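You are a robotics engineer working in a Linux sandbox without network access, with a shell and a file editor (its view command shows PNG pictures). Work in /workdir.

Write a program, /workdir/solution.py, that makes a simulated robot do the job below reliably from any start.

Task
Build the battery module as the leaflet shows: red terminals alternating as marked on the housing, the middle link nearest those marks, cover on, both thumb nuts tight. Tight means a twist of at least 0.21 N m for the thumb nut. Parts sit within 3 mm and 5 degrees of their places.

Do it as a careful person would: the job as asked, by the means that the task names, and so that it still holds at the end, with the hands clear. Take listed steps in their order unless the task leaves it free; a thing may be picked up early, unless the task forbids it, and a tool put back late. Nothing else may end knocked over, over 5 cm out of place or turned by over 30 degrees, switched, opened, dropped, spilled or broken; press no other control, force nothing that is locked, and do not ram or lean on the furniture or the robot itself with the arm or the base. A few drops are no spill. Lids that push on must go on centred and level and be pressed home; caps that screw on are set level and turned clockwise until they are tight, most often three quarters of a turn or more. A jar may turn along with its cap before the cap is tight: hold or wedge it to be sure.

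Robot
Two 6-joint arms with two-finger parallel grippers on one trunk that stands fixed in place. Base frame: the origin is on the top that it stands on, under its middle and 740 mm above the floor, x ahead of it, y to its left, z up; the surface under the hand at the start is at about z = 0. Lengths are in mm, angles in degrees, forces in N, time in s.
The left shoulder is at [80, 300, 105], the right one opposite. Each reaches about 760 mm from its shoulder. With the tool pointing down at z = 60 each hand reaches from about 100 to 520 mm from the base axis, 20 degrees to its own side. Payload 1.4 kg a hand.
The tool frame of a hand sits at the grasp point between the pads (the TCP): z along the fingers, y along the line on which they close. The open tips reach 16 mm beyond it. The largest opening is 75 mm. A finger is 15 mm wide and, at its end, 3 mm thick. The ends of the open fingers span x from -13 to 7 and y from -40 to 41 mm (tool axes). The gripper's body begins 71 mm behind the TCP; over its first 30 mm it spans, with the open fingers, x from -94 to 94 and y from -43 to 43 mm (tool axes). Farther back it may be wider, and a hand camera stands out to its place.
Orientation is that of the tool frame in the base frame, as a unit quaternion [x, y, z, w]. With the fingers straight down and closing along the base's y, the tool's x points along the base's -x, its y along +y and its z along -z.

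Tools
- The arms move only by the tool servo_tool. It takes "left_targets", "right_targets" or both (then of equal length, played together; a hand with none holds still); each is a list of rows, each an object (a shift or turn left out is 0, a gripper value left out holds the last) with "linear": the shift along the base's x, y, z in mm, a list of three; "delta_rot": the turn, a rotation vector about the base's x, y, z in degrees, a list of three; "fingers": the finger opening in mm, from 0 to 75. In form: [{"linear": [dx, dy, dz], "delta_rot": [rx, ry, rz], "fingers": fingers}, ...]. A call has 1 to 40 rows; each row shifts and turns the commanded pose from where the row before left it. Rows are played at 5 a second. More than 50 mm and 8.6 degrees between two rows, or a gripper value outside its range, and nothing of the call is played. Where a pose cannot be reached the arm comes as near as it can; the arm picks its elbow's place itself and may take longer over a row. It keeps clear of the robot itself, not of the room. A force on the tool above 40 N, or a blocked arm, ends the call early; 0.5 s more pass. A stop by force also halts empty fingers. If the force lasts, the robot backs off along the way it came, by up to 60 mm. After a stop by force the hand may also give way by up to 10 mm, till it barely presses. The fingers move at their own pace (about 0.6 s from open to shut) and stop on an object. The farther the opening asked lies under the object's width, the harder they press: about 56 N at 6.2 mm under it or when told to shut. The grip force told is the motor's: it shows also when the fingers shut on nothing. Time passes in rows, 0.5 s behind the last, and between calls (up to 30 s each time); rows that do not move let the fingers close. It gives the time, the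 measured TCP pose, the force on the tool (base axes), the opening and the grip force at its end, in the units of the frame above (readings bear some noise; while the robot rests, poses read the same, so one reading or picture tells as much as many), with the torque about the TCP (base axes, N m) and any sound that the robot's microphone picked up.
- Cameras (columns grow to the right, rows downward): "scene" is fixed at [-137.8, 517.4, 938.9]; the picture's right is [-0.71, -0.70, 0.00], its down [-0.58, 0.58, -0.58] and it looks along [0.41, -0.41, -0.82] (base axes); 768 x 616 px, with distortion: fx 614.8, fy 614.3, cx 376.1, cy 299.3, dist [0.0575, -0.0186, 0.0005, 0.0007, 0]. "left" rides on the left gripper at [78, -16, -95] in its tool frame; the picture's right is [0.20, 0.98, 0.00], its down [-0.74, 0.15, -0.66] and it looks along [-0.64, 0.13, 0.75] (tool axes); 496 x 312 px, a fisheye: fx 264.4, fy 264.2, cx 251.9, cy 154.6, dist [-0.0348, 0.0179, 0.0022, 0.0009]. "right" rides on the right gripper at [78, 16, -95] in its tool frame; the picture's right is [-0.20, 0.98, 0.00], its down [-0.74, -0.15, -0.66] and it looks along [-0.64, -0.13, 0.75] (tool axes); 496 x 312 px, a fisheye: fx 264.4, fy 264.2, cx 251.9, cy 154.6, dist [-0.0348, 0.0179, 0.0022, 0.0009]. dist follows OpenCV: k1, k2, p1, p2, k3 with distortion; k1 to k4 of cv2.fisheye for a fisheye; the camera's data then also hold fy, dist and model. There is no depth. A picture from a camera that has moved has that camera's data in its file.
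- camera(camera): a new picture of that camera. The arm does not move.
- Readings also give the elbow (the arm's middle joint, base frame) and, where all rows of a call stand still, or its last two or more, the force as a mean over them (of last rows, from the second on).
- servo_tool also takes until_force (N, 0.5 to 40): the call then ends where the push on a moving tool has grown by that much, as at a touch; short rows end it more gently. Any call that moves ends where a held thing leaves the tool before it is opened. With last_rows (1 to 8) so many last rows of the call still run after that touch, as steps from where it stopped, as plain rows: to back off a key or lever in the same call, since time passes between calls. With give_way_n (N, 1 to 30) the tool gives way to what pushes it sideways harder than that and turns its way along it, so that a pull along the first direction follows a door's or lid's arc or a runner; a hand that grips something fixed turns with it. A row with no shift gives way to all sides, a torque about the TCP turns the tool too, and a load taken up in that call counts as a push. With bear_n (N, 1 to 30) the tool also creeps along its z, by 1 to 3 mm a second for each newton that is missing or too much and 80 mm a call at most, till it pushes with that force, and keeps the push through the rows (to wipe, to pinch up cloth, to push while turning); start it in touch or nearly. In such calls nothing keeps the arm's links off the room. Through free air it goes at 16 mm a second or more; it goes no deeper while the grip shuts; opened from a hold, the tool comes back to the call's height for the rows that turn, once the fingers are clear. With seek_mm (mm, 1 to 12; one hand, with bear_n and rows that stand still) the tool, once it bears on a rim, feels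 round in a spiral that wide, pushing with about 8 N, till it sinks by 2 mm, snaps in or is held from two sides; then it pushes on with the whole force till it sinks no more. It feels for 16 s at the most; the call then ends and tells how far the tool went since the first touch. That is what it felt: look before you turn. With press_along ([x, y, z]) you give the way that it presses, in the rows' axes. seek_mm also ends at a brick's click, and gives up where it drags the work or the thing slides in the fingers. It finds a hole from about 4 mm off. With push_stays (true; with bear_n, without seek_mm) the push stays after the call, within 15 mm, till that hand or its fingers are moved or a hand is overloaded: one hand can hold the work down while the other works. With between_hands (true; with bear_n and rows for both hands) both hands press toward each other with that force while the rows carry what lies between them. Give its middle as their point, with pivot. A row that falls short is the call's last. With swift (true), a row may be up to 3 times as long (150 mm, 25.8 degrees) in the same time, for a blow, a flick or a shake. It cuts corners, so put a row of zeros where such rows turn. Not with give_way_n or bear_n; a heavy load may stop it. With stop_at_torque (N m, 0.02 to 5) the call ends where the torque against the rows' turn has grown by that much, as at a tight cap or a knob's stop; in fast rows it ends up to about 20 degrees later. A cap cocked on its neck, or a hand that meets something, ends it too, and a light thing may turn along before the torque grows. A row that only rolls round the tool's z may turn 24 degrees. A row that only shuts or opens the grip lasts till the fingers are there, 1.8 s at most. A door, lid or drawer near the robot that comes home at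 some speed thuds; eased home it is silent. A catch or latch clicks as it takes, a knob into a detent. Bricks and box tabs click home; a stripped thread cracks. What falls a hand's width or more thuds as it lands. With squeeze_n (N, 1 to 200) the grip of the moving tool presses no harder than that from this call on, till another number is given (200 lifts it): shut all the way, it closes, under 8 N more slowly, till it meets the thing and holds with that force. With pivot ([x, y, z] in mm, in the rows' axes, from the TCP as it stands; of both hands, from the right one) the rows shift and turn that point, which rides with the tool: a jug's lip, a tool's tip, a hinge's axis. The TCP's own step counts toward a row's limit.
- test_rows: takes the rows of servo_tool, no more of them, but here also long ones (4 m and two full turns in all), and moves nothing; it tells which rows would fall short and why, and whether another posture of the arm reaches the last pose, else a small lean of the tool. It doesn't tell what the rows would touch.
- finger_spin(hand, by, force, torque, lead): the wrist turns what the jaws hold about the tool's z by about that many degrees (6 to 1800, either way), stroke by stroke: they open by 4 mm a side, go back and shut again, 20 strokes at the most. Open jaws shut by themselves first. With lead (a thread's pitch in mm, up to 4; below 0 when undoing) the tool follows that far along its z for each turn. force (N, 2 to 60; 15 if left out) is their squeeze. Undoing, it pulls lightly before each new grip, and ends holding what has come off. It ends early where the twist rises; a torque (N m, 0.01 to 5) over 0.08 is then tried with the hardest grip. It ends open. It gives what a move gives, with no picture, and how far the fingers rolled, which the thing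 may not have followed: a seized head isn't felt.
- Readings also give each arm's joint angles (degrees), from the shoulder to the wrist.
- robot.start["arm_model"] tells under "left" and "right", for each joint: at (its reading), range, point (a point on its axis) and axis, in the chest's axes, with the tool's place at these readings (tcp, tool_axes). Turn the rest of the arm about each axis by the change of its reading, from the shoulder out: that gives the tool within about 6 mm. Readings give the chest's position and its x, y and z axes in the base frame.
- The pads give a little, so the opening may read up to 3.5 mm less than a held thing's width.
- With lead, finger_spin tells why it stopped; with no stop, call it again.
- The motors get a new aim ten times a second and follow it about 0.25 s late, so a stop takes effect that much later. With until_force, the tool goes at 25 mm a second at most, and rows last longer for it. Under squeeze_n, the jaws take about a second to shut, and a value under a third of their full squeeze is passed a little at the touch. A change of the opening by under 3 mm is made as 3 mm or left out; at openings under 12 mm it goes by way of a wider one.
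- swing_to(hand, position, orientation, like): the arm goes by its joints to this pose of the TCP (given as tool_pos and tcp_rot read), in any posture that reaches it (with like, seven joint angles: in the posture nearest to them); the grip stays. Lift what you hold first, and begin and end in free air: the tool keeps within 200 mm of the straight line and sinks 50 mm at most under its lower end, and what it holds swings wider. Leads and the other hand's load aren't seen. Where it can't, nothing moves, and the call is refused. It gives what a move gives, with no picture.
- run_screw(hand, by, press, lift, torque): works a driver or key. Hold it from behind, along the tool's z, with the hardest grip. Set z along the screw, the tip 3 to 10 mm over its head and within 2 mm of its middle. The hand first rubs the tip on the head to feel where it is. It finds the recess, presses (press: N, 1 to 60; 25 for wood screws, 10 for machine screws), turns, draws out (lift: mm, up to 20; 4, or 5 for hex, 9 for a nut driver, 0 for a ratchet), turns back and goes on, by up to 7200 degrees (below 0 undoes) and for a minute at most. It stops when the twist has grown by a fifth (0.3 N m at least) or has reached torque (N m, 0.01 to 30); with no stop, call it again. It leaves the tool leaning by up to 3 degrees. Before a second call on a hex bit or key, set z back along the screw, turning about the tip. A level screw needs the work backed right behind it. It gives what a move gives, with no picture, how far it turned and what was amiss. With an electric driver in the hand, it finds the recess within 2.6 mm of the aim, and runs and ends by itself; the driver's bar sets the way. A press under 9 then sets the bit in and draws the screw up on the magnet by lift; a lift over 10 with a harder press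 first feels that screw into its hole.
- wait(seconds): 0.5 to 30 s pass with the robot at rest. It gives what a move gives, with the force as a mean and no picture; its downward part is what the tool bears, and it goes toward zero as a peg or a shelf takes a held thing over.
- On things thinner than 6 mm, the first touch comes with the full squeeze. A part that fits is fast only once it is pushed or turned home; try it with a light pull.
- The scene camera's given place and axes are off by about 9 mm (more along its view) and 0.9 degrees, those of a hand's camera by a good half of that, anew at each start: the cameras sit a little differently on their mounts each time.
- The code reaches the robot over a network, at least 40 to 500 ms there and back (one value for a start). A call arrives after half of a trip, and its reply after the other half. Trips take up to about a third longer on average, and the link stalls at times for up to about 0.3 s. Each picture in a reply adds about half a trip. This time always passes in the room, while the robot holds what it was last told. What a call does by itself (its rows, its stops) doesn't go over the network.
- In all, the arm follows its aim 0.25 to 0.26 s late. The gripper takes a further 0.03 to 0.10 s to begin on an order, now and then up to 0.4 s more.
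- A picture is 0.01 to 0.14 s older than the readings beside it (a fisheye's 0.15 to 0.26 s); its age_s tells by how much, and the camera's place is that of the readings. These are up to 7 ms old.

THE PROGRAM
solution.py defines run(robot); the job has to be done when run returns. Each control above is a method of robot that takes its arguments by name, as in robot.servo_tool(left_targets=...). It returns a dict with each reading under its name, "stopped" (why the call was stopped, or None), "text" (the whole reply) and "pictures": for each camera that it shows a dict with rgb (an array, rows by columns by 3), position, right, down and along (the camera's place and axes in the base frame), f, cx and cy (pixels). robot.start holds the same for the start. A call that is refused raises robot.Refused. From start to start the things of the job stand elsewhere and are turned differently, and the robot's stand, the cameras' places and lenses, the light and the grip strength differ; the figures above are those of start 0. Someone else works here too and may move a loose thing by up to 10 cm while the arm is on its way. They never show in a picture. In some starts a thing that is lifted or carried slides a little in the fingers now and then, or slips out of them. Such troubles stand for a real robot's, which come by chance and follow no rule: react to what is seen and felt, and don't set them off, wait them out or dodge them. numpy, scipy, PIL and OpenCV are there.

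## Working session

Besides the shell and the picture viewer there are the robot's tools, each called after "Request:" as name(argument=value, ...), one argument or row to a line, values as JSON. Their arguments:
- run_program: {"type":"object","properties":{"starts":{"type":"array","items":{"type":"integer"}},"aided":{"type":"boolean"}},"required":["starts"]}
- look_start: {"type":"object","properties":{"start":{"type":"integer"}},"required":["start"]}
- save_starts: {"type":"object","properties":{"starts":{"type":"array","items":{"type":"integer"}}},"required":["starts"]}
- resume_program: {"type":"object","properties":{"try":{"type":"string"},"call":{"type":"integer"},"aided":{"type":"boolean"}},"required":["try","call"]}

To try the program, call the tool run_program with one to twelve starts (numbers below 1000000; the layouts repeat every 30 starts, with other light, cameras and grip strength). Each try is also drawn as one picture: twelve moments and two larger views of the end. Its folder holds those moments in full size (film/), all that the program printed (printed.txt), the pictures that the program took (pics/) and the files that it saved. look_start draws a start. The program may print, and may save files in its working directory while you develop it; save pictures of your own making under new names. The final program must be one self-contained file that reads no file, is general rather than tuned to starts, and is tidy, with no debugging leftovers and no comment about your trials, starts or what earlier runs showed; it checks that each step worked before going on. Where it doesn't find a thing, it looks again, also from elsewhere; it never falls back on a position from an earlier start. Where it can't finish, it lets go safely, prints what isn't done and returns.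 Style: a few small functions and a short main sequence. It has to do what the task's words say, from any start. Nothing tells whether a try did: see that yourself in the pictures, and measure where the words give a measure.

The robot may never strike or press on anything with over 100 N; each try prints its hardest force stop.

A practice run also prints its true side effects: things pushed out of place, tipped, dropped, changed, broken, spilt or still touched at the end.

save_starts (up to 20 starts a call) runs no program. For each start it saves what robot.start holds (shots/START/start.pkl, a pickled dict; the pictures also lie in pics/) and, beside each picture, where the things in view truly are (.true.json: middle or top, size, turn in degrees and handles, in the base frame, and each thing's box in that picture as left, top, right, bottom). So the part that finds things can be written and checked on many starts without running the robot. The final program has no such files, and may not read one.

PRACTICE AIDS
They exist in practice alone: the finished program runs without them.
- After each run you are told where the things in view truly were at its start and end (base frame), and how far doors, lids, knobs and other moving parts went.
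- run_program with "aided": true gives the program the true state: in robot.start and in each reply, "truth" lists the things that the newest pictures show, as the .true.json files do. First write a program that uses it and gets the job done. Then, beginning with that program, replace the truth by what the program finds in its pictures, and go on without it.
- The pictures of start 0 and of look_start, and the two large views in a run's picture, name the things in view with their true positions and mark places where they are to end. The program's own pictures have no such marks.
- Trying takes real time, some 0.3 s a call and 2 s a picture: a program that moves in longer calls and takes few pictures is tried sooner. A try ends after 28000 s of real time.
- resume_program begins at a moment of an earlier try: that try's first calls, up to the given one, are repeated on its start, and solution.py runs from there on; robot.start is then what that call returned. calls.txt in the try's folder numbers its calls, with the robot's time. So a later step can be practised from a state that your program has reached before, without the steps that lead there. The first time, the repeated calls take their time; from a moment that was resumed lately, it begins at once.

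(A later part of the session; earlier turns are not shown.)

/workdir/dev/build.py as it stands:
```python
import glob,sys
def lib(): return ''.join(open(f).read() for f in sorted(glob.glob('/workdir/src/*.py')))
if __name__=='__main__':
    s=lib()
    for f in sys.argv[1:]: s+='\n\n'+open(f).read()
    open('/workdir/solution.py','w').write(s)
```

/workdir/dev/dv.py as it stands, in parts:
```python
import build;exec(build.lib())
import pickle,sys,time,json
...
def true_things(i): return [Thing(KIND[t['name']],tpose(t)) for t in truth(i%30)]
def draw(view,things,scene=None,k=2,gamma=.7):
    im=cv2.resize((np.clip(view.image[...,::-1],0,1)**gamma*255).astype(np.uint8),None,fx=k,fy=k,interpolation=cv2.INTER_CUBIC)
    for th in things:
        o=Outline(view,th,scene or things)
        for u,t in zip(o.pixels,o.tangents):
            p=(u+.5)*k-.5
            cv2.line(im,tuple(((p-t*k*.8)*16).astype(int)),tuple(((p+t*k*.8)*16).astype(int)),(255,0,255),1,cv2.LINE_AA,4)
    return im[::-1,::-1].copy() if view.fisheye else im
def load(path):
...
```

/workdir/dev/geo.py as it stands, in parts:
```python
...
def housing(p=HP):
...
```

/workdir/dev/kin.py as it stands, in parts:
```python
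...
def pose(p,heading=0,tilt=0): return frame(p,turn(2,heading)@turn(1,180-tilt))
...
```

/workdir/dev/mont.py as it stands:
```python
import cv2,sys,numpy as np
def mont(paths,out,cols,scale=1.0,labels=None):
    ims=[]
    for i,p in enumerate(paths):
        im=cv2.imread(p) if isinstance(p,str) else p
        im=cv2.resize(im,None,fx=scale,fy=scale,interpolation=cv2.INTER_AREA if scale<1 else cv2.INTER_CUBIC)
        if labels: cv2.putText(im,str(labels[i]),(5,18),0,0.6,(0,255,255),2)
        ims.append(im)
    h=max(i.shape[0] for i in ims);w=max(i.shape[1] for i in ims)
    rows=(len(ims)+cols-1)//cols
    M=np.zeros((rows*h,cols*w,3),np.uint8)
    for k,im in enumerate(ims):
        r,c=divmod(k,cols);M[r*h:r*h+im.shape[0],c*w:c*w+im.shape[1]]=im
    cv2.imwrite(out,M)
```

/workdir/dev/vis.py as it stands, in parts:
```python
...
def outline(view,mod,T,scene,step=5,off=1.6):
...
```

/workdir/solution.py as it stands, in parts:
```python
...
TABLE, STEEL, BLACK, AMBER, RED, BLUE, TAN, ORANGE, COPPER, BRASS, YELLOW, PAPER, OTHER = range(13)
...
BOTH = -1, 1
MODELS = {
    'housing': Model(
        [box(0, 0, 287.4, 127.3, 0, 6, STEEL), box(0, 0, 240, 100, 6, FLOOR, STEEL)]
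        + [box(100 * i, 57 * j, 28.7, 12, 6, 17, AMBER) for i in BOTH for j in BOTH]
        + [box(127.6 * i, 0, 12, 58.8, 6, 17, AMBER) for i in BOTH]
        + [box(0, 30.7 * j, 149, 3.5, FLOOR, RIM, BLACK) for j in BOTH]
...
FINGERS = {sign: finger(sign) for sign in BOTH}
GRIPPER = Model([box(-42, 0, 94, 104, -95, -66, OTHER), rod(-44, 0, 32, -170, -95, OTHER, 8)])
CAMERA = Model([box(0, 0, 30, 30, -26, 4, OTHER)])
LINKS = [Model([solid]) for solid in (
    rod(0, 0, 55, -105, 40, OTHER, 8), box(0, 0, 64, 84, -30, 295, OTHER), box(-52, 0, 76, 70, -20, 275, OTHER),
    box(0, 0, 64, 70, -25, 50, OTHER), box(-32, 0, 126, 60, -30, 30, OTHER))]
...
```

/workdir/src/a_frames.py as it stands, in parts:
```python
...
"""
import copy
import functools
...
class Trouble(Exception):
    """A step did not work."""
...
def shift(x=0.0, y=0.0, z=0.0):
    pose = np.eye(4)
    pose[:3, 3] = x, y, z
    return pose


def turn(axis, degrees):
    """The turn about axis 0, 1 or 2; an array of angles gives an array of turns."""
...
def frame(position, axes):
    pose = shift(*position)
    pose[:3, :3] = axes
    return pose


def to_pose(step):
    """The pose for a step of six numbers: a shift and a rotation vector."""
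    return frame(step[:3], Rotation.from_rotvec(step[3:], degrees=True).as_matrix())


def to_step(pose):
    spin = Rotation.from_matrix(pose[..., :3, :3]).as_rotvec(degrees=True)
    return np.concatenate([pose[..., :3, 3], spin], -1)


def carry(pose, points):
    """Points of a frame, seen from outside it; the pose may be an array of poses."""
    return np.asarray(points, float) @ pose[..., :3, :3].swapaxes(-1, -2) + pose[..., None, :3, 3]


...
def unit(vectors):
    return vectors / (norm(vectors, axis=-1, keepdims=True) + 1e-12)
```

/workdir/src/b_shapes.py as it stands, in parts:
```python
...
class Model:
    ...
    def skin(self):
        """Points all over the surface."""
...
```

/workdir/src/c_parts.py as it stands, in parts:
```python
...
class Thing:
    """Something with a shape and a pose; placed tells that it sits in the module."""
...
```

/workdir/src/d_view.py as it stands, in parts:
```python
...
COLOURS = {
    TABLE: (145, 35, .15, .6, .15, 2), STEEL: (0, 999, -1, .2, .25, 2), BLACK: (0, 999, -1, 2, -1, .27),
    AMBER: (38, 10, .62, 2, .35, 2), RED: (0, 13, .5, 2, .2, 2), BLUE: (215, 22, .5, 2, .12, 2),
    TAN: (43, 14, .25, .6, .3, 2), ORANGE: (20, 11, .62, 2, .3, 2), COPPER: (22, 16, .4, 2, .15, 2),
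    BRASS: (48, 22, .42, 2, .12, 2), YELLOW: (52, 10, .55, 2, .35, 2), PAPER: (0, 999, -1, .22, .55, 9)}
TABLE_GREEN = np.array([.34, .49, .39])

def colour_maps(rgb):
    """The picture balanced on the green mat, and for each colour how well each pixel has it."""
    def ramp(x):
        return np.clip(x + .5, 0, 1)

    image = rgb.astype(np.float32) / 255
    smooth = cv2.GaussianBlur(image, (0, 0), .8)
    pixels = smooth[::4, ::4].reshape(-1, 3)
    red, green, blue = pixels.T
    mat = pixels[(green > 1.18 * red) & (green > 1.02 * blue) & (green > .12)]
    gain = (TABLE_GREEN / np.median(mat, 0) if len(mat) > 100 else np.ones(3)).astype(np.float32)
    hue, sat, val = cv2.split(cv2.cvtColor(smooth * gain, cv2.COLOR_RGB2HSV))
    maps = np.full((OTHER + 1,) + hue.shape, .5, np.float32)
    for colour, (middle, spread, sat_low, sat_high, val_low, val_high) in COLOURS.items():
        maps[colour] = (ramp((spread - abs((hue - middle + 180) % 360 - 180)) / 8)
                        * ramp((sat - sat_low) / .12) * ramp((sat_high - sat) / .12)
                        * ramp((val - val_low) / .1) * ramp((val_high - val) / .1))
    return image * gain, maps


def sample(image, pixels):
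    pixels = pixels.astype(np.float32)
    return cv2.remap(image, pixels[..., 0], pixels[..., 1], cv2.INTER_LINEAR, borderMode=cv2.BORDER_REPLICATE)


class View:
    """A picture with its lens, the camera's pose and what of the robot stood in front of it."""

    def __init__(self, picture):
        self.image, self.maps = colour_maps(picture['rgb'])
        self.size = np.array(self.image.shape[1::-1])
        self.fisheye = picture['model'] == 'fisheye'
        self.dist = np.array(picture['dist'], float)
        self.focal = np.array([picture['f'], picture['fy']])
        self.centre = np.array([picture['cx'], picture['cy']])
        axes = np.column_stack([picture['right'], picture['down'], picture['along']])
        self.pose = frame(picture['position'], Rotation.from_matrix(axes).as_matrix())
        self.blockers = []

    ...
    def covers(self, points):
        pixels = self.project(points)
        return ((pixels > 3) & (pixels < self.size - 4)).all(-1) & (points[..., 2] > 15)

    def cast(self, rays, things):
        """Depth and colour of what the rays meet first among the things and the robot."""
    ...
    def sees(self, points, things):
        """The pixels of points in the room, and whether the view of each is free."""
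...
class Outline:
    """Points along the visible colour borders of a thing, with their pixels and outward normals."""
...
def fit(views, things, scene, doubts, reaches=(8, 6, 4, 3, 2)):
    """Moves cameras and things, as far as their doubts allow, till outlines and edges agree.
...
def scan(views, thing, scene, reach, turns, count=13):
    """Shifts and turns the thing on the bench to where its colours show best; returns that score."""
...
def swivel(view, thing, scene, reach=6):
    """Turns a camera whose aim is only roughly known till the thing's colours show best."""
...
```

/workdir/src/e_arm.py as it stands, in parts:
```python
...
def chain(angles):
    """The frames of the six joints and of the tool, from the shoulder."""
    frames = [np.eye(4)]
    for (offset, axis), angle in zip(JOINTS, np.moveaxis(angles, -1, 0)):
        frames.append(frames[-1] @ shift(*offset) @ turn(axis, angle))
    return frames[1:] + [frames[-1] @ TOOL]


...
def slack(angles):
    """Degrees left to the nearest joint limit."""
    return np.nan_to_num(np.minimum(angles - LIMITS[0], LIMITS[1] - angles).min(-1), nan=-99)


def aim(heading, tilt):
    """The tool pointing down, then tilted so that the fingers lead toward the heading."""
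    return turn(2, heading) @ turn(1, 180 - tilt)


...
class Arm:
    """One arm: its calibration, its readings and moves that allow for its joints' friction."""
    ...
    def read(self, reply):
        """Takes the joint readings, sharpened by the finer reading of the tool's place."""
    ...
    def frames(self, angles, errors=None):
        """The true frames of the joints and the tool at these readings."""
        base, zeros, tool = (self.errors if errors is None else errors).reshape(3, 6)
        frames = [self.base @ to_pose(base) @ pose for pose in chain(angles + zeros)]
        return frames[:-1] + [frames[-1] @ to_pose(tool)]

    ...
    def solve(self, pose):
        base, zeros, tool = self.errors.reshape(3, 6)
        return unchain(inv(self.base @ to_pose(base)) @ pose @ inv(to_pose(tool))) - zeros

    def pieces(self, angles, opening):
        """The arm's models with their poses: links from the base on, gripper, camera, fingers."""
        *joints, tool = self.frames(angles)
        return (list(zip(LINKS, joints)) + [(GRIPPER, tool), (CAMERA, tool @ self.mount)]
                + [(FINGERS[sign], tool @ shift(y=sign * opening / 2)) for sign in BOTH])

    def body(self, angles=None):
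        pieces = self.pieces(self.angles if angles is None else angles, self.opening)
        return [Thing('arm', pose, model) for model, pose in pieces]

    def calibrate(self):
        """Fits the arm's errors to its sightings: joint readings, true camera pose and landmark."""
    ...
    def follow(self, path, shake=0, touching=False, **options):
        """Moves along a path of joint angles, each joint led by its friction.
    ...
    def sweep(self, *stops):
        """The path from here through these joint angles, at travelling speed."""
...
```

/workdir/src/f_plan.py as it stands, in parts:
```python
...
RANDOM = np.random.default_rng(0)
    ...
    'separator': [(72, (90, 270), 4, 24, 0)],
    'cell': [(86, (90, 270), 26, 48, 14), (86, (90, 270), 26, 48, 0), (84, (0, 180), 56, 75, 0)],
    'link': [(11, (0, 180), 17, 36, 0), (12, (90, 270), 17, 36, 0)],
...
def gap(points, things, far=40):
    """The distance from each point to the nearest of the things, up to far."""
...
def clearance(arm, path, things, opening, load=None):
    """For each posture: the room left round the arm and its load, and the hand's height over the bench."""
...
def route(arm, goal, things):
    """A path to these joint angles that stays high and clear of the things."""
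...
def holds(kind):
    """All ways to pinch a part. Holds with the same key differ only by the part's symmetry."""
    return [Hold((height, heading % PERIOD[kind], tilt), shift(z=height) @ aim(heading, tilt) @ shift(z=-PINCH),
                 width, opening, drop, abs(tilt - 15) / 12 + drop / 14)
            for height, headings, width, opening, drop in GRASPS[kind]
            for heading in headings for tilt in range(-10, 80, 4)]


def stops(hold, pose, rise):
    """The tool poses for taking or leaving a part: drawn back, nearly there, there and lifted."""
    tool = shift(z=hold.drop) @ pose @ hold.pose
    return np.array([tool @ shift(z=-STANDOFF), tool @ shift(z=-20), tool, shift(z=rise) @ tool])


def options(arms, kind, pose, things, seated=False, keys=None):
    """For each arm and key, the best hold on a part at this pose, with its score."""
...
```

```bash
cd /workdir/dev; cat > t16.py <<'E'
from dv import *
class B:
    def loose(s,kind): return [t for t in s.things if t.kind==kind and not t.placed]
    def besides(s,t): return [x for x in s.things if x is not t]
def mk(i):
    class R: start=pickle.load(open(f'../shots/{i}/start.pkl','rb'))
    b=B();b.arms=[Arm(R,s) for s in('left','right')];b.arms[0].other=b.arms[1];b.arms[1].other=b.arms[0]
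    b.things=true_things(i);b.housing=[t for t in b.things if t.kind=='housing'][0]
    b.things+=[Thing('mast',shift()),Thing('wall',b.housing.pose@shift(y=372))]
    return b
def why(b,t):
    res=[]
    for arm in b.arms:
        for h in holds(t.kind):
            if h.drop: continue
            p=arm.solve(stops(h,t.pose,min(STAGES[t.kind][0],40)));f=slack(p).min()
            if f>0:
                rs=[(clearance(arm,p,[o],h.opening)[0],o.kind) for o in b.besides(t)]
                r,k=min(rs,key=lambda x:x[0].min())
                res.append((round(r.min(),1),arm.side,h.key,round(f,1),k,r.argmin()))
    return sorted(res,reverse=True)[:4]
if __name__=='__main__':
  for i in range(30):
    b=mk(i)
    for t in b.things:
        if t.kind in GRASPS:
            o=options(b.arms,t.kind,t.pose,b.besides(t))
            s=max([x[0] for x in o.values()],default=-99)
            if s<-9: print(i,t.kind,to_step(t.pose)[[0,1,5]],'H',to_step(inv(b.housing.pose)@t.pose)[[0,1,5]],round(s),why(b,t),flush=True)
E
OMP_NUM_THREADS=1 python3 t16.py 2>&1 | sed 's/np.float64//g;s/np.int64//g'
```

```text
2 link [ 155. -299.  -75.] H [ 199. -218.   15.] -99 [((3.9), 'left', (11, 0, 46), (52.7), 'cell', (2)), ((3.8), 'left', (11, 0, 42), (44.0), 'cell', (2)), ((3.8), 'left', (11, 0, 38), (33.2), 'cell', (2)), ((2.9), 'left', (11, 0, 34), (17.0), 'cell', (3))]
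6 nut [701. 447.   2.] H [-411.54    7.07  137.  ] -99 [((-12.2), 'left', (10.5, 0, 54), (32.1), 'cell', (2)), ((-12.5), 'left', (10.5, 0, 50), (18.9), 'cell', (2)), ((-14.9), 'left', (10.5, 0, 54), (41.8), 'cell', (2)), ((-15.4), 'left', (10.5, 0, 46), (16.0), 'cell', (2))]
8 cell [167. 313. -33.] H [-163. -206.   57.] -99 [((-2.9), 'right', (86, 90, 50), (23.6), 'mast', (0)), ((-6.5), 'right', (86, 90, 54), (36.3), 'mast', (0)), ((-10.2), 'right', (86, 90, 58), (45.6), 'mast', (0)), ((-11.2), 'left', (84, 0, 18), (0.7), 'cell', (2))]
22 cell [165. 362. -90.] H [-362. -208.    0.] -99 [((25.0), 'right', (84, 180, 66), (45.2), 'cell', (0)), ((25.0), 'right', (84, 180, 62), (36.4), 'cell', (0)), ((25.0), 'right', (84, 180, 58), (24.2), 'cell', (0)), ((19.9), 'right', (84, 180, 70), (52.2), 'cell', (2))]
29 cell [602. 304. 102.] H [-240.42   38.18 -123.  ] -99 [((-2.4), 'left', (86, 270, 50), (66.3), 'housing', (1)), ((-2.4), 'left', (86, 270, 42), (50.4), 'housing', (2)), ((-2.5), 'left', (86, 270, 46), (58.5), 'housing', (1)), ((-2.7), 'left', (86, 270, 54), (70.8), 'housing', (2))]
```

```bash
cd /workdir/src; python3 - <<'E'
def sub(f,a,b,n=1):
    s=open(f).read(); assert a in s,(f,a); open(f,'w').write(s.replace(a,b) if n==0 else s.replace(a,b,n))
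sub('f_plan.py',"[(86, (90, 270), 26, 48, 14), (86, (90, 270), 26, 48, 0), (84,","[(87, (90, 270), 26, 48, 17), (87, (90, 270), 26, 48, 0), (84,")
sub('d_view.py',"BLACK: (0, 999, -1, 2, -1, .27)","BLACK: (0, 999, -1, 2, -1, .33)")
sub('d_view.py','''def colour_maps(rgb):
    """The picture balanced on the green mat, and for each colour how well each pixel has it."""
    def ramp(x):
        return np.clip(x + .5, 0, 1)

    image = rgb.astype(np.float32) / 255
    smooth = cv2.GaussianBlur(image, (0, 0), .8)
    pixels = smooth[::4, ::4].reshape(-1, 3)
    red, green, blue = pixels.T
    mat = pixels[(green > 1.18 * red) & (green > 1.02 * blue) & (green > .12)]
    gain = (TABLE_GREEN / np.median(mat, 0) if len(mat) > 100 else np.ones(3)).astype(np.float32)
    hue, sat, val = cv2.split(cv2.cvtColor(smooth * gain, cv2.COLOR_RGB2HSV))
    maps = np.full((OTHER + 1,) + hue.shape, .5, np.float32)
    for colour, (middle, spread, sat_low, sat_high, val_low, val_high) in COLOURS.items():
        maps[colour] = (ramp((spread - abs((hue - middle + 180) % 360 - 180)) / 8)
                        * ramp((sat - sat_low) / .12) * ramp((sat_high - sat) / .12)
                        * ramp((val - val_low) / .1) * ramp((val_high - val) / .1))
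    return image * gain, maps
''','''def balance(rgb, gain):
    """The gain that gives the mat its true green, or the given gain if too little of the mat shows."""
    pixels = cv2.blur(rgb, (3, 3))[::4, ::4].reshape(-1, 3).astype(np.float32)
    red, green, blue = pixels.T
    mat = pixels[(green > 1.18 * red) & (green > 1.02 * blue) & (green > 30)]
    return TABLE_GREEN / np.median(mat, 0) if len(mat) > 400 else gain


def colour_maps(image):
    """For each colour, how well each pixel has it (0 to 255)."""
    def ramp(x):
        return np.clip(x + .5, 0, 1)

    hue, sat, val = cv2.split(cv2.cvtColor(cv2.GaussianBlur(image, (0, 0), .8), cv2.COLOR_RGB2HSV))
    maps = np.full((OTHER + 1,) + hue.shape, .5, np.float32)
    for colour, (middle, spread, sat_low, sat_high, val_low, val_high) in COLOURS.items():
        maps[colour] = (ramp((spread - abs((hue - middle + 180) % 360 - 180)) / 8)
                        * ramp((sat - sat_low) / .12) * ramp((sat_high - sat) / .12)
                        * ramp((val - val_low) / .1) * ramp((val_high - val) / .1))
    return maps
'''.replace(' (0 to 255)',''))
sub('d_view.py','''    def __init__(self, picture):
        self.image, self.maps = colour_maps(picture['rgb'])
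''','''    def __init__(self, picture, arm=None):
        self.arm, self.postures, self.blockers = arm, {}, []
        self.gain = balance(picture['rgb'], arm.lens.gain if arm else 1 / 255)
        self.image = (picture['rgb'] * self.gain).astype(np.float32)
        self.maps = colour_maps(self.image)
''')
sub('d_view.py','''as_matrix())
        self.blockers = []
''','''as_matrix())
''')
E
cat > g_find.py <<'E'
# ---------------------------------------------------------------- finding things

GRID = np.stack(np.meshgrid(np.arange(-150, 850, 6.), np.arange(-800, 800, 6.)), -1)
# Doubts are standard deviations of a step in the thing's own frame.
STANDING = np.array([12, 12, 0, 0, 0, 12])
ROUGH_CAMERA = np.array([12, 12, 12, 3, 3, 3])
CAMERA_DOUBT = np.array([2, 2, 2, .4, .4, .4])
# The colour and height by which things are spotted, and the turns to try.
SIGNS = {'rack': (TAN, 70, range(0, 360, 10)), 'cell': (BLUE, 45, range(0, 360, 15)),
         'cover': (YELLOW, 3, range(0, 360, 5)), 'link': (ORANGE, 11, range(0, 180, 15)), 'nut': (BRASS, 10, [0])}


def grid_at(height):
    return np.dstack([GRID, np.full(GRID.shape[:2], height)])


def vote(views, colour, height, scene):
    """For each spot of the grid: the share of views with that colour there, and how many see it."""
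    total = count = 0
    for view in views:
        pixels, free = view.sees(grid_at(height), scene)
        total, count = total + free * sample(view.maps[colour], pixels), count + free
    return total / (count + .5), count


def peaks(votes, blur, floor):
    """The spots where the blurred votes peak, best first."""
    votes = cv2.GaussianBlur(votes, (0, 0), blur / 6)
    tops = (votes == cv2.dilate(votes, np.ones((7, 7)))) & (votes > floor)
    return GRID[tops][np.argsort(-votes[tops])]


def best_views(views, thing, scene, count=3):
    """The views that show most of the thing's outline."""
    sizes = [len(Outline(view, thing, scene + [thing]).points) for view in views]
    return [views[k] for k in np.argsort(sizes)[::-1][:count] if sizes[k] > 8]


def agreement(results, item):
    """The share of outline points that agree, over the pairs of a fit with this view or thing."""
    good, count = np.sum([result for pair, result in results.items() if item in pair], axis=0)
    return good / (count + 8)


def refine(views, thing, scene, doubt=STANDING, reaches=(6, 4, 3, 2)):
    """Fits a thing to views that may each be a little off; returns its agreement."""
    views = [copy.copy(view) for view in views]
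    doubts = {thing: doubt, **dict.fromkeys(views, CAMERA_DOUBT / 3)}
    return agreement(fit(views, [thing], scene + [thing], doubts, reaches), thing)


def spot(kind, model, views, scene, count, area):
    """Up to that many new things of a kind that the views show within an area of the grid."""
    colour, height, turns = SIGNS[kind]
    places = peaks(vote(views, colour, height, scene)[0] * area, 16 if kind == 'rack' else 5, .08)[:2 * count + 5]
    if kind == 'cover':
        places = [(a + b) / 2 for a, b in itertools.combinations(places, 2) if abs(norm(a - b) - 164) < 16]
    found = []
    for place in places:
        thing, known = Thing(kind, shift(*place), model), scene + [other for _, other in found]
        chosen = best_views(views, thing, known)
        if chosen and gap(shift(*place, height)[None, :3, 3], known)[0] > 8:
            scan(chosen, thing, known, 48 if kind == 'rack' else 18, turns, 17 if kind == 'rack' else 11)
            quality = refine(chosen, thing, known)
            note('spot', kind, thing.pose, quality, len(chosen))
            if quality > .4:
                found.append((quality, thing))
    return [thing for _, thing in sorted(found, key=lambda pair: -pair[0])[:count]]


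def spot_housing(views):
    """The housing, known by its amber clamps and red marks, or None."""
    marks = cv2.GaussianBlur(vote(views, RED, 34, [])[0], (0, 0), 8)
    clamps = cv2.GaussianBlur(vote(views, AMBER, 14, [])[0], (0, 0), 14)
    for place in peaks(marks * clamps, 6, 0)[:3]:
        for view in map(copy.copy, best_views(views, Thing('housing', shift(*place) @ turn(2, -90)), [], 4)):
            housing = Thing('housing', shift(*place))
            scan([view], housing, [], 70, range(-170, 0, 10), 15)
            scan([view], housing, [], 12, range(-6, 7, 3), 7)
            results = fit([view], [housing], [housing], {view: ROUGH_CAMERA}, (12, 10, 8, 6, 4, 3, 2))
            note('housing', housing.pose, agreement(results, view))
            if agreement(results, view) > .5:
                return housing
    return None


def spot_wall(views, housing):
    """The wall behind the bench: it stands where the green mat ends."""
    green, count = vote(views, TABLE, 0, [housing])
    behind = carry(inv(housing.pose), grid_at(0))[..., 1]
    mat = cv2.erode(((green > .5) & (count > 1)).astype(np.uint8), np.ones((3, 3))) > 0
    return Thing('wall', housing.pose @ shift(y=np.percentile(behind[mat], 99.8) + 6))


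def spot_leaflet(views, housing):
    leaflet = Thing('leaflet', housing.pose @ shift(y=240))
    chosen = best_views(views, leaflet, [housing], 5)
    scan(chosen, leaflet, [housing], 130, range(-12, 13, 3), 33)
    quality = refine(chosen, leaflet, [housing])
    note('leaflet', leaflet.pose, quality)
    return leaflet if quality > .3 else None


def calibrate_mount(arm, views):
    """Finds where the camera sits on the hand from the outline of the fingers."""
    steps = []
    for view in map(copy.copy, views):
        fingers = [Thing('finger', shift(y=sign * view.postures[arm][1] / 2), FINGERS[sign]) for sign in BOTH]
        view.pose, view.blockers = arm.mount, []
        results = fit([view], fingers, fingers, {view: np.array([5, 5, 5, .4, .4, .4])}, (24, 24, 16, 12, 8, 6, 4, 3, 2))
        steps.append((agreement(results, view), to_step(inv(arm.mount) @ view.pose)))
    best = max(quality for quality, _ in steps)
    if best < .5:
        raise Trouble(f'the {arm.side} camera does not show its fingers')
    arm.mount = arm.mount @ to_pose(np.median([step for quality, step in steps if quality > best - .1], axis=0))


E
cat > h_bench.py <<'E'
# ---------------------------------------------------------------- the bench

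class Bench:
    """The robot's arms and cameras, and what is known of the things in front of them."""

    def __init__(self, robot):
        self.robot, self.arms = robot, [Arm(robot, 'left'), Arm(robot, 'right')]
        self.arms[0].other, self.arms[1].other = self.arms[::-1]
        self.overview = View(robot.start['pictures']['scene']).pose
        self.housing, self.things, self.area = None, [], None

    def loose(self, kind):
        return [thing for thing in self.things if thing.kind == kind and not thing.placed]

    def besides(self, *things):
        return [thing for thing in self.things if thing not in things]

    def stage(self, view):
        """Sets a view's pose, and what of the robot it shows, from the arms' postures."""
        view.pose = view.arm.tool(view.postures[view.arm][0]) @ view.arm.mount if view.arm else self.overview
        view.blockers = [(model, inv(view.pose) @ pose) for arm, posture in view.postures.items()
                         for model, pose in arm.pieces(*posture) if (arm, model) != (view.arm, CAMERA)]
        return view

    def look(self, arm=None):
        """A new view from this arm's camera, or from the scene camera."""
        name = arm.side if arm else 'scene'
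        view = View(self.robot.camera(camera=name)['pictures'][name], arm)
        view.postures = {each: (each.angles, each.opening) for each in self.arms}
        return self.stage(view)

    def travel(self, arm, goal):
        arm.follow(route(arm, goal, self.besides(arm.load) + arm.other.body()))

    def face(self, arm, points, weights, distance, avoid=(), others=None):
        """Brings the arm's camera to where it sees the points best, from about that far.

        It keeps clear of the things to avoid; others is the posture that the other arm will have.
        """
        def worth(local):
            ratio = norm(local, axis=-1) / distance
            return arm.lens.covers(local * (1.15, 1.15, 1)) * weights * ratio ** 2 / (.5 + ratio ** 4)

        postures = np.vstack([arm.angles, lookouts(arm.side)])
        cameras = arm.tool(postures) @ arm.mount
        scores = np.concatenate([worth(carry(inv(part), points)).sum(1) for part in np.array_split(cameras, 16)])
        order = np.argsort(-scores * (1 - abs(postures - arm.angles).max(1) / 900))
        view, found, things = copy.copy(arm.lens), [], self.things + arm.other.body() + list(avoid)
        for k in itertools.chain([0], order[:600]):
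            if clearance(arm, postures[k][None], things, arm.opening)[0][0] > 22 and len(found) < 24:
                view.arm, view.postures = arm, {arm: (postures[k], arm.opening),
                                                arm.other: (arm.other.angles if others is None else others, 30)}
                local = carry(inv(self.stage(view).pose), points)
                free = view.cast(unit(local), self.things)[0] > norm(local, axis=1) - 25
                found.append(((worth(local) * free).sum() * (1 if k else 1.2), k))
            if len(found) == 24:
                break
        for _, k in sorted(found, reverse=True)[:4]:
            with contextlib.suppress(Trouble):
                return self.travel(arm, postures[k]) if k else None
        raise Trouble(f'the {arm.side} arm finds no place to look from')


@functools.cache
def lookouts(side):
    """Many postures that hold a camera high over the bench, looking down."""
    postures = RANDOM.uniform((-105, -65, 30, 20, -50, -100), (105, 55, 130, 83, 50, 100), (30000, 6))
    tool = chain(postures)[-1]
    x, y, z = tool[:, :3, 3].T
    return postures[(z > 70) & (z < 300) & (np.hypot(x, y) > 170) & (tool[:, 2, :3] @ (-.64, 0, .75) < -.4)][:5000]


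def register(bench, views, rough=False):
    """Calibrates the arms and the scene camera on the housing in these views."""
    for view in map(copy.copy, views):
        if len(Outline(view, bench.housing, bench.things).points) > 100:
            if rough:
                swivel(view, bench.housing, bench.things)
            start = view.pose
            quality = agreement(fit([view], [bench.housing], bench.things, {view: ROUGH_CAMERA}, (10, 8, 6, 4, 3, 2)), view)
            note('register', view.arm and view.arm.side, quality, to_step(inv(start) @ view.pose))
            if quality > .45 and view.arm:
                view.arm.sightings.append((view.postures[view.arm][0], view.pose, bench.housing.pose))
                view.arm.calibrate()
            elif quality > .45:
                bench.overview = view.pose


def first_views(bench, bearings):
    """Views from close over the arms' own bases, where nothing can be in the way."""
    views = []
    for arm in bench.arms:
        for bearing, heading in bearings:
            place = shift(*arm.base[:2, 3]) @ turn(2, bearing * arm.sign) @ shift(195, 0, 200)
            raised = [arm.angles - (0, 15, 0, 0, 0, 0)] if arm.tool()[2, 3] < 160 else []
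            arm.follow(arm.sweep(*raised, arm.solve(place @ aim(heading * arm.sign, 15))))
            views.append(bench.look(arm))
    return views + [bench.look()]


def survey(bench):
    """Finds the housing and the furniture and calibrates the arms; returns the views taken."""
    views = first_views(bench, [(0, 0), (-60, 0), (-25, 0)])
    for arm in bench.arms:
        calibrate_mount(arm, [view for view in views if view.arm is arm])
    bench.housing = spot_housing([bench.stage(view) for view in views])
    if not bench.housing:
        views += first_views(bench, [(-45, 25), (-10, -25)])
        bench.housing = spot_housing(views)
    if not bench.housing:
        raise Trouble('the housing is not in sight')
    bench.things = [bench.housing]
    register(bench, views, rough=True)
    leaflet = spot_leaflet([bench.stage(view) for view in views], bench.housing)
    if not leaflet:
        raise Trouble('the leaflet is not in sight')
    wall = spot_wall(views, bench.housing)
    middle = sum(arm.frames(arm.angles)[0][:2, 3] for arm in bench.arms) / 2
    bench.things += [leaflet, wall, Thing('mast', shift(*middle - (60, 0)))]
    x, y, _ = np.moveaxis(carry(inv(bench.housing.pose), grid_at(0)), -1, 0)
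    reach = np.min([norm(GRID - arm.base[:2, 3], axis=2) for arm in bench.arms], axis=0)
    free = gap(grid_at(2).reshape(-1, 3), bench.things).reshape(reach.shape) > 0
    bench.area = (abs(x) < 640) & (y > -430) & (reach > 60) & (reach < 760) & free
    for arm, side in itertools.product(bench.arms, (-130, 130, 0)):
        points = carry(bench.housing.pose, bench.housing.model.skin[::40])
        around = carry(bench.housing.pose @ shift(side, -.4 * abs(side)), bench.housing.model.skin[::40] * (1, 2, 0))
        bench.face(arm, np.vstack([points, around]), 1, 330 if side else 250)
        views.append(bench.look(arm))
        register(bench, views[-1:], rough=len(arm.sightings) < 3)
    return [bench.stage(view) for view in views]


def explore(bench, views, area):
    """Adds a view from each arm of the parts of an area that the views show least."""
    points = grid_at(10)[::4, ::4][area[::4, ::4]]
    for arm in bench.arms:
        seen = 0
        for view in views:
            seen += view.sees(points[None], bench.things)[1][0] / (1 + (norm(points - view.pose[:3, 3], axis=1) / 550) ** 4)
        bench.face(arm, points, np.exp(-1.5 * seen), 380)
        views.append(bench.look(arm))


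E
sed -i 's/^import copy$/import contextlib\nimport copy/' a_frames.py
cat > ../dev/spy.py <<'E'
import pickle,time,os
LOG=[];T0=time.time()
np.set_printoptions(precision=2,suppress=True,linewidth=200)
def _f(x):
    if isinstance(x,np.ndarray) and x.shape==(4,4): return str(np.round(to_step(x),1))
    if isinstance(x,(float,np.floating)): return '%.2f'%x
    return str(x)
def note(*a):
    with open('notes.txt','a') as f: print('[%d c%.0f r%.0f]'%(len(LOG)-1,next((r['clock'] for _,_,r in LOG[::-1] if 'clock' in r),0),time.time()-T0),*map(_f,a),file=f)
class Spy:
    def __init__(s,robot): s.r=robot;s.start=robot.start;s.Refused=robot.Refused;LOG.append(('start',{},robot.start))
    def __getattr__(s,name):
        if name.startswith('__'): raise AttributeError(name)
        def call(**kw):
            r=getattr(s.r,name)(**kw);LOG.append((name,kw,r));return r
        return call
def save(): pickle.dump(LOG,open('log.pkl','wb'))
E
cat > ../dev/x3.py <<'E'
def run(robot):
    robot=Spy(robot)
    try:
        bench=Bench(robot)
        views=survey(bench)
        for k in range(2): explore(bench,views,bench.area)
        for kind,n in (('rack',1),('cell',4),('cover',1),('link',3),('nut',2)):
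            bench.things+=spot(kind,MODELS[kind],views,bench.things,n,bench.area)
        print([(t.kind,*np.round(to_step(t.pose)[[0,1,5]]).astype(int).tolist()) for t in bench.things])
        for a in bench.arms: note(a.side,a.errors)
    finally:
        save();print('real',time.time()-T0)
E
cd ../dev; python3 build.py spy.py x3.py; sed -i 's/^import build;exec(build.lib())/import build;exec(build.lib())\ndef note(*a): print(*[np.round(to_step(x),1) if isinstance(x,np.ndarray) and x.shape==(4,4) else round(float(x),2) if isinstance(x,(float,np.floating)) else x for x in a])/' dv.py
cat > fake.py <<'E'
# kinematic stand-in to shake out coding errors: replays pictures of a logged survey
from dv import *
E
python3 - <<'E'
import pickle,sys
sys.path.insert(0,'.')
from dv import *
class R: start=pickle.load(open('../shots/0/start.pkl','rb'))
b=Bench(R);b.things=true_things(0);b.housing=[t for t in b.things if t.kind=='housing'][0]
print(len(lookouts('left')),[len(m.skin) for m in LINKS+[GRIPPER,CAMERA,FINGERS[1],MODELS['housing'],MODELS['cell']]])
def fol(self,path,**k): self.angles=path[-1];print(len(path),path[-1],self.tool()[:3,3])
Arm.follow=fol
for a in b.arms: a.angles=a.solve(shift(*a.base[:2,3])@turn(2,-25*a.sign)@shift(195,0,200)@aim(0,15))
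for a in b.arms:
  for d in (330,250):
    t0=time.time();b.face(a,carry(b.housing.pose,b.housing.model.skin[::40]),1,d);print(time.time()-t0)
E
```

```text
2052 [136, 164, 152, 56, 80, 244, 56, 301, 3068, 294]
19 [-16.24  10.31  90.52  71.86  33.78 -95.9 ] [357.65  79.09 191.88]
0.10814332962036133
0.0924534797668457
11 [ 27.84   8.52  91.67  69.27 -32.1   47.59] [286.92 -49.1  182.08]
0.18926620483398438
0.16785502433776855
```

Request:
run_program(
  starts=[0,20,6],
)

```text
start 0: the program ran to its end; ended at 88 s after 34 calls; force stops 0; side effects: none; picture: runs/010_start0/film.png
truly, at the start (base frame, mm): small cell middle [134.0, 155.0, 54.0], turned 142.0 degrees; small cell middle [282.0, 525.0, 54.0], turned 6.0 degrees; small cell middle [491.0, 20.0, 54.0], turned -24.0 degrees; small cell middle [347.0, 517.0, 54.0], turned 37.0 degrees; cell separator middle [473.0, -123.0, 55.0], turned -100.0 degrees; cell link middle [175.0, -104.0, 9.0], turned -78.0 degrees; cell separator middle [466.0, -165.0, 55.0], turned -100.0 degrees; cell link middle [218.0, -160.0, 9.0], turned 179.0 degrees; cell separator middle [458.0, -206.0, 55.0], turned -100.0 degrees; cell link middle [266.0, -312.0, 9.0], turned 105.0 degrees; module cover middle [237.0, 210.0, 13.0], turned -79.0 degrees; thumb nut middle [405.0, 307.0, 8.0], turned 102.0 degrees; thumb nut middle [109.0, -101.0, 8.0], turned 172.0 degrees; slotted holder middle [466.0, -165.0, 17.0], turned -100.0 degrees; module housing middle [373.0, 100.0, 77.0], turned -90.0 degrees; leaflet middle [640.0, 11.0, 133.0], turned -90.0 degrees
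truly, at the end (base frame, mm): small cell middle [134.0, 155.0, 54.0], turned 142.0 degrees; small cell middle [282.0, 525.0, 54.0], turned 6.0 degrees; small cell middle [491.0, 20.0, 54.0], turned -24.0 degrees; small cell middle [347.0, 517.0, 54.0], turned 37.0 degrees; cell separator middle [473.0, -123.0, 55.0], turned -100.0 degrees; cell link middle [175.0, -104.0, 9.0], turned -78.0 degrees; cell separator middle [466.0, -165.0, 55.0], turned -100.0 degrees; cell link middle [218.0, -160.0, 9.0], turned 179.0 degrees; cell separator middle [458.0, -206.0, 55.0], turned -100.0 degrees; cell link middle [266.0, -312.0, 9.0], turned 105.0 degrees; module cover middle [237.0, 210.0, 13.0], turned -79.0 degrees; thumb nut middle [109.0, -101.0, 8.0], turned 172.0 degrees; module housing middle [373.0, 100.0, 77.0], turned -90.0 degrees
[('housing', 364, 98, -90), ('leaflet', 633, 7, -90), ('wall', 732, 98, -90), ('mast', -13, -4, 0), ('cell', 124, 154, 143), ('cell', 338, 516, 36), ('cell', 273, 523, 5), ('cell', 482, 18, -25), ('cover', 228, 210, -80), ('link', 165, -106, 102), ('link', 257, -317, 105), ('link', 209, -162, 0), ('nut', 100, -103, 0), ('nut', 396, 305, 0)]
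real 75.74390769004822

start 20: the program crashed; ended at 34 s after 22 calls; force stops 0; side effects: none; picture: runs/010_start20/film.png
truly, at the start (base frame, mm): small cell middle [13.0, 114.0, 54.0], turned 127.0 degrees; small cell middle [302.0, 73.0, 54.0], turned -164.0 degrees; small cell middle [150.0, -10.0, 54.0], turned 100.0 degrees; small cell middle [105.0, -81.0, 54.0], turned 82.0 degrees; cell separator middle [534.0, -170.0, 55.0], turned -56.0 degrees; cell link middle [358.0, -363.0, 9.0], turned -30.0 degrees; cell separator middle [557.0, -205.0, 55.0], turned -56.0 degrees; cell link middle [455.0, -340.0, 9.0], turned -15.0 degrees; cell separator middle [581.0, -240.0, 55.0], turned -56.0 degrees; cell link middle [333.0, -512.0, 9.0], turned 47.0 degrees; module cover middle [228.0, -192.0, 13.0], turned -57.0 degrees; thumb nut middle [218.0, 123.0, 8.0], turned 145.0 degrees; thumb nut middle [382.0, -304.0, 8.0], turned 135.0 degrees; slotted holder middle [557.0, -205.0, 17.0], turned -56.0 degrees; module housing middle [334.0, -90.0, 77.0], turned -45.0 degrees; leaflet middle [556.0, 67.0, 133.0], turned -44.0 degrees
truly, at the end (base frame, mm): small cell middle [13.0, 114.0, 54.0], turned 127.0 degrees; small cell middle [302.0, 73.0, 54.0], turned -164.0 degrees; small cell middle [150.0, -10.0, 54.0], turned 100.0 degrees; small cell middle [105.0, -81.0, 54.0], turned 82.0 degrees; cell separator middle [534.0, -170.0, 55.0], turned -56.0 degrees; cell link middle [358.0, -363.0, 9.0], turned -30.0 degrees; cell separator middle [557.0, -205.0, 55.0], turned -56.0 degrees; cell link middle [455.0, -340.0, 9.0], turned -15.0 degrees; cell separator middle [581.0, -240.0, 55.0], turned -56.0 degrees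; cell link middle [333.0, -512.0, 9.0], turned 47.0 degrees; module cover middle [228.0, -192.0, 13.0], turned -57.0 degrees; thumb nut middle [218.0, 123.0, 8.0], turned 145.0 degrees; thumb nut middle [382.0, -304.0, 8.0], turned 135.0 degrees; module housing middle [334.0, -90.0, 77.0], turned -45.0 degrees; slotted holder middle [557.0, -205.0, 17.0], turned -56.0 degrees; leaflet middle [556.0, 67.0, 133.0], turned -44.0 degrees
real 34.760050773620605
Traceback (most recent call last):
  File "solution.py", line 1062, in run
    views=survey(bench)
  File "solution.py", line 1004, in survey
    raise Trouble('the housing is not in sight')
<run_path>.Trouble: the housing is not in sight

start 6: the program ran to its end; ended at 76 s after 31 calls; force stops 0; side effects: none; picture: runs/010_start6/film.png
truly, at the start (base frame, mm): small cell middle [447.0, 463.0, 54.0], turned 179.0 degrees; small cell middle [562.0, 387.0, 54.0], turned -17.0 degrees; small cell middle [651.0, 383.0, 54.0], turned -17.0 degrees; small cell middle [538.0, 546.0, 54.0], turned 10.0 degrees; cell separator middle [323.0, -51.0, 55.0], turned -154.0 degrees; cell link middle [125.0, 65.0, 9.0], turned -23.0 degrees; cell separator middle [285.0, -69.0, 55.0], turned -154.0 degrees; cell link middle [194.0, 88.0, 9.0], turned -61.0 degrees; cell separator middle [247.0, -88.0, 55.0], turned -154.0 degrees; cell link middle [64.0, 128.0, 9.0], turned -171.0 degrees; module cover middle [299.0, 348.0, 13.0], turned -114.0 degrees; thumb nut middle [701.0, 447.0, 8.0], turned 2.0 degrees; thumb nut middle [206.0, 193.0, 8.0], turned 169.0 degrees; slotted holder middle [285.0, -69.0, 17.0], turned -154.0 degrees; leaflet middle [589.0, -12.0, 133.0], turned -135.0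 degrees; module housing middle [405.0, 161.0, 77.0], turned -135.0 degrees
truly, at the end (base frame, mm): small cell middle [447.0, 463.0, 54.0], turned 179.0 degrees; small cell middle [562.0, 387.0, 54.0], turned -17.0 degrees; small cell middle [651.0, 383.0, 54.0], turned -17.0 degrees; small cell middle [538.0, 546.0, 54.0], turned 10.0 degrees; cell separator middle [323.0, -51.0, 55.0], turned -154.0 degrees; cell link middle [125.0, 65.0, 9.0], turned -23.0 degrees; cell separator middle [285.0, -69.0, 55.0], turned -154.0 degrees; cell link middle [194.0, 88.0, 9.0], turned -61.0 degrees; cell separator middle [247.0, -88.0, 55.0], turned -154.0 degrees; cell link middle [64.0, 128.0, 9.0], turned -171.0 degrees; module cover middle [299.0, 348.0, 13.0], turned -114.0 degrees; thumb nut middle [701.0, 447.0, 8.0], turned 2.0 degrees; thumb nut middle [206.0, 193.0, 8.0], turned 169.0 degrees; slotted holder middle [285.0, -69.0, 17.0], turned -154.0 degrees; leaflet middle [589.0, -12.0, 133.0], turned -135.0 degrees; module housing middle [405.0, 161.0, 77.0], turned -135.0 degrees
[('housing', 406, 154, -130), ('leaflet', 604, -1, -131), ('wall', 691, -86, -130), ('mast', 12, -29, 0), ('cell', 545, 394, -13), ('cell', 632, 399, -14), ('cell', 423, 460, -177), ('cover', 285, 333, -110), ('link', 200, 65, 123), ('link', 133, 35, 162), ('link', 70, 100, 13), ('nut', 203, 169, 0), ('nut', 680, 468, 0)]
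real 72.02672815322876
```

```bash
cd /workdir/runs; for s in 0 20 6; do echo == $s; cat 010_start$s/notes.txt | cut -c1-170; done; ls 010_start20 010_start20/pics
```

```text
== 0
[13 c19 r19] housing [364.  98.   0.  -0.   0. -90.] 0.72
[13 c19 r20] register left 0.73 [ -2.6   -8.06 -11.33  -1.66   1.27  -0.54]
[13 c19 r20] register left 0.73 [-16.55  -7.44  -2.82  -0.37   1.6    2.32]
[13 c19 r20] register left 0.72 [-9.89 -7.35 -8.47 -1.14  1.73  0.13]
[13 c19 r20] register right 0.78 [ -5.41  -4.07 -10.28  -1.37  -0.04   0.02]
[13 c19 r20] register right 0.80 [10.35 -6.4  -9.15 -0.88 -1.18  0.23]
[13 c19 r20] register right 0.71 [  2.84  -5.67 -14.13  -0.67  -1.31   0.15]
[13 c19 r20] register None 0.79 [ 1.69  0.59 -7.21  0.24  0.07 -0.51]
[13 c19 r21] leaflet [632.6   6.8  -0.   -0.    0.  -90.4] 0.47
[15 c29 r26] register left 0.86 [ 0.08  1.39  0.02  0.06  0.62 -0.21]
[17 c37 r31] register left 0.77 [ 0.34 -3.91 -0.03 -0.29  0.01  0.26]
[19 c42 r34] register left 0.84 [-0.23 -1.09  1.98 -0.21 -0.13  0.04]
[21 c48 r39] register right 0.75 [ 5.   -5.46  4.47 -0.36 -0.24 -0.57]
[22 c48 r41] register right 0.74 [ 3.12 -2.8   2.07 -0.4  -0.29 -0.33]
[23 c48 r42] register right 0.74 [ 1.7  -2.07  1.24 -0.29 -0.16 -0.26]
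[34 c87 r71] spot rack [ 458.8 -167.3    0.    -0.    -0.  -100.2] 0.36 3
[34 c87 r72] spot cell [481.8  18.3  -0.   -0.   -0.  -24.6] 0.69 3
[34 c87 r72] spot cell [123.9 153.6  -0.   -0.    0.  142.6] 0.85 3
[34 c87 r73] spot cell [273.2 523.5   0.    0.    0.    5. ] 0.75 3
[34 c87 r73] spot cell [338.1 515.8   0.    0.    0.   36.4] 0.76 3
[34 c87 r73] spot cell [136.9 181.7  -0.   -0.   -0.  -18.4] 0.30 3
[34 c87 r74] spot cover [228.1 209.6   0.   -0.   -0.  -79.6] 0.51 3
[34 c87 r75] spot link [ 164.7 -105.9    0.    -0.     0.   102.1] 0.70 3
[34 c87 r75] spot link [ 209.1 -162.2    0.     0.    -0.    -0.2] 0.57 3
[34 c87 r75] spot link [ 256.8 -317.3    0.    -0.     0.   104.9] 0.60 3
[34 c87 r75] spot nut [395.7 305.1  -0.   -0.    0.    0. ] 0.60 3
[34 c87 r76] spot nut [ 100.1 -102.7    0.     0.     0.     0.2] 0.63 3
[34 c87 r76] left [-14.04  -2.39  -4.28   0.05  -0.74  -0.55  -0.09   0.46  -0.96  -0.32  -1.58  -1.87   0.27   0.58  -0.06   0.12   0.01  -0.1 ]
[34 c87 r76] right [-15.27  -4.43  -2.73  -0.3   -1.06   0.22   0.04   1.58  -1.77   0.37   0.3    0.51   0.86   0.31  -0.12  -0.69  -0.22  -0.01]
== 20
[13 c19 r19] housing [ 264. -116.    0.   -0.    0. -110.] 0.12
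[13 c19 r19] housing [280. -62.  -0.  -0.   0. -43.] 0.21
[13 c19 r19] housing [ 276.  -74.    0.   -0.   -0. -136.] 0.21
[13 c19 r20] housing [292. -36.   0.  -0.   0. -46.] 0.19
[13 c19 r20] housing [ 350.   16.   -0.    0.    0. -123.] 0.14
[13 c19 r20] housing [ 340.  -24.   -0.    0.    0. -133.] 0.19
[13 c19 r21] housing [ 324.   72.   -0.    0.   -0. -176.] 0.11
[13 c19 r21] housing [ 394.  -22.    0.   -0.    0. -153.] 0.05
[22 c34 r33] housing [ 264. -116.    0.   -0.   -0. -110.] 0.11
[22 c34 r33] housing [ 264. -116.    0.   -0.    0. -110.] 0.12
[22 c34 r33] housing [274. -62.  -0.  -0.   0. -46.] 0.24
[22 c34 r34] housing [280. -62.  -0.  -0.   0. -43.] 0.21
[22 c34 r34] housing [ 354.  -34.   -0.    0.   -0. -163.] 0.12
[22 c34 r34] housing [ 342.   14.   -0.    0.    0. -104.] 0.09
[22 c34 r34] housing [ 370.   -6.   -0.    0.    0. -137.] 0.20
[22 c34 r35] housing [ 396.   48.   -0.    0.    0. -144.] 0.12
== 6
[13 c22 r21] housing [ 406.  154.    0.   -0.   -0. -130.] 0.69
[13 c22 r22] register left 0.68 [-17.34 -12.79 -10.54  -1.63   3.08  -0.94]
[13 c22 r22] register left 0.74 [-20.96   6.54  15.76   1.98   3.37   0.86]
[13 c22 r22] register left 0.79 [-22.79  -6.27  -0.24  -0.62   3.42  -0.03]
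[13 c22 r22] register right 0.60 [-29.13  -7.04  -7.21  -0.9    3.51  -0.29]
[13 c22 r22] register right 0.62 [-26.92   6.33  16.84   0.96   3.95  -0.3 ]
[13 c22 r22] register None 0.51 [17.36 -7.03 11.48 -0.43 -1.06  1.18]
[13 c22 r23] leaflet [ 603.9   -1.1    0.    -0.    -0.  -130.5] 0.32
[15 c33 r29] register left 0.84 [ 2.79  1.14  1.05 -0.18 -0.11 -0.76]
[17 c36 r33] register left 0.91 [-1.71 -1.16  1.   -0.73 -0.2  -0.66]
[18 c36 r34] register left 0.91 [ 0.26 -1.16  0.47 -0.5  -0.11 -0.48]
[20 c43 r39] register right 0.69 [ -5.49 -15.64   6.14  -1.74   0.36   2.64]
[21 c43 r41] register right 0.70 [-2.24 -2.75  0.57 -0.34  0.23  0.16]
[24 c55 r48] register right 0.71 [-1.95  4.76  6.64  0.95  0.51 -0.39]
[31 c75 r66] spot rack [302.2 -85.8  -0.   -0.    0.   30.7] 0.36 3
[31 c75 r67] spot rack [125.8 135.9  -0.    0.    0.   29.6] 0.04 3
[31 c75 r67] spot cell [632.4 398.9  -0.    0.   -0.  -13.5] 0.63 3
[31 c75 r68] spot cell [545.  393.8  -0.   -0.    0.  -12.8] 0.70 3
[31 c75 r68] spot cell [522.  563.2  -0.   -0.   -0.   88.6] 0.24 3
[31 c75 r68] spot cell [ 422.7  459.7   -0.    -0.    -0.  -176.6] 0.60 3
[31 c75 r69] spot cell [490.9 496.1   0.    0.    0.  -35.3] 0.12 3
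[31 c75 r69] spot cell [484.  541.9   0.    0.   -0.  150.3] 0.20 3
[31 c75 r69] spot cell [ 569.2  694.3   -0.    -0.     0.  -165.2] 0.10 3
[31 c75 r69] spot cell [ 667.7  420.     0.     0.     0.  -104.3] 0.04 3
[31 c75 r70] spot cell [689.3 521.5  -0.   -0.    0.   18.8] 0.04 3
[31 c75 r71] spot cover [ 285.2  332.7    0.     0.    -0.  -110. ] 0.44 3
[31 c75 r71] spot link [199.8  64.9   0.    0.    0.  122.9] 0.66 3
[31 c75 r71] spot link [133.1  35.4  -0.    0.    0.  161.5] 0.58 3
[31 c75 r71] spot link [69.8 99.7 -0.   0.   0.  13.1] 0.52 3
[31 c75 r72] spot nut [203.1 169.1   0.   -0.    0.   -0.1] 0.60 3
[31 c75 r72] spot nut [680.  468.   -0.    0.    0.    0.3] 0.52 2
[31 c75 r72] left [-12.25 -33.47  -6.27  -0.55  -0.86   2.79   0.45   0.56  -1.04   0.34  -2.2    0.63  -0.36   0.64  -0.23   0.43  -0.38  -0.04]
[31 c75 r72] right [ 35.8  -29.77  -4.29  -0.61  -1.66   3.79   0.61   1.13  -1.5    1.33   0.38  -0.57   1.54   0.41   0.2    0.65  -0.84  -0.05]
010_start20:
calls.txt
film
film.png
log.pkl
notes.txt
pics
printed.txt
solution.py

010_start20/pics:
000_left.json
000_left.png
000_right.json
000_right.png
000_scene.json
000_scene.png
002_left.json
002_left.png
005_left.json
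005_left.png
007_left.json
007_left.png
010_right.json
010_right.png
012_right.json
012_right.png
015_right.json
015_right.png
016_scene.json
016_scene.png
019_left.json
019_left.png
021_left.json
021_left.png
024_right.json
024_right.png
026_right.json
026_right.png
027_scene.json
027_scene.png
```

```bash
cd /workdir/dev; cat > dv2.py <<'E'
from dv import *
class Replay:
    """Feeds logged replies to the library code, as long as it makes the same kind of calls."""
    def __init__(s,path): s.L=pickle.load(open(path,'rb'));s.start=s.L[0][2];s.k=0
def replay(path,upto=None,bench=None):
    R=Replay(path);b=bench or Bench(R);V=[]
    for k,(n,kw,r) in enumerate(R.L[1:upto],1):
        if n=='camera':
            a={x.side:x for x in b.arms}.get(kw['camera']);v=View(r['pictures'][kw['camera']],a);v.postures={x:(x.angles,x.opening) for x in b.arms};v.k=k;V.append(b.stage(v))
        elif 'clock' in r:
            for a in b.arms: a.read(r)
    return b,V
E
cat > t17.py <<'E'
from dv2 import *
b,V=replay('../runs/010_start20/log.pkl',14)
for a in b.arms: calibrate_mount(a,[v for v in V if v.arm is a])
V=[b.stage(v) for v in V]
T=true_things(20)
marks = cv2.GaussianBlur(vote(V, RED, 34, [])[0], (0, 0), 8)
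clamps = cv2.GaussianBlur(vote(V, AMBER, 14, [])[0], (0, 0), 14)
print(peaks(marks*clamps,6,0)[:4],peaks(marks,6,0)[:4],peaks(clamps,6,0)[:4])
mont([draw(v,T[-2:-1] if 0 else [t for t in T if t.kind=='housing'],k=1) for v in V],'a.png',3)
E
python3 t17.py
```

```text
[[210. -62.]
 [330.  40.]] [[186. -80.]
 [354.  58.]
 [ 24. 172.]] [[ 252.  -20.]
 [ 378. -182.]]
```

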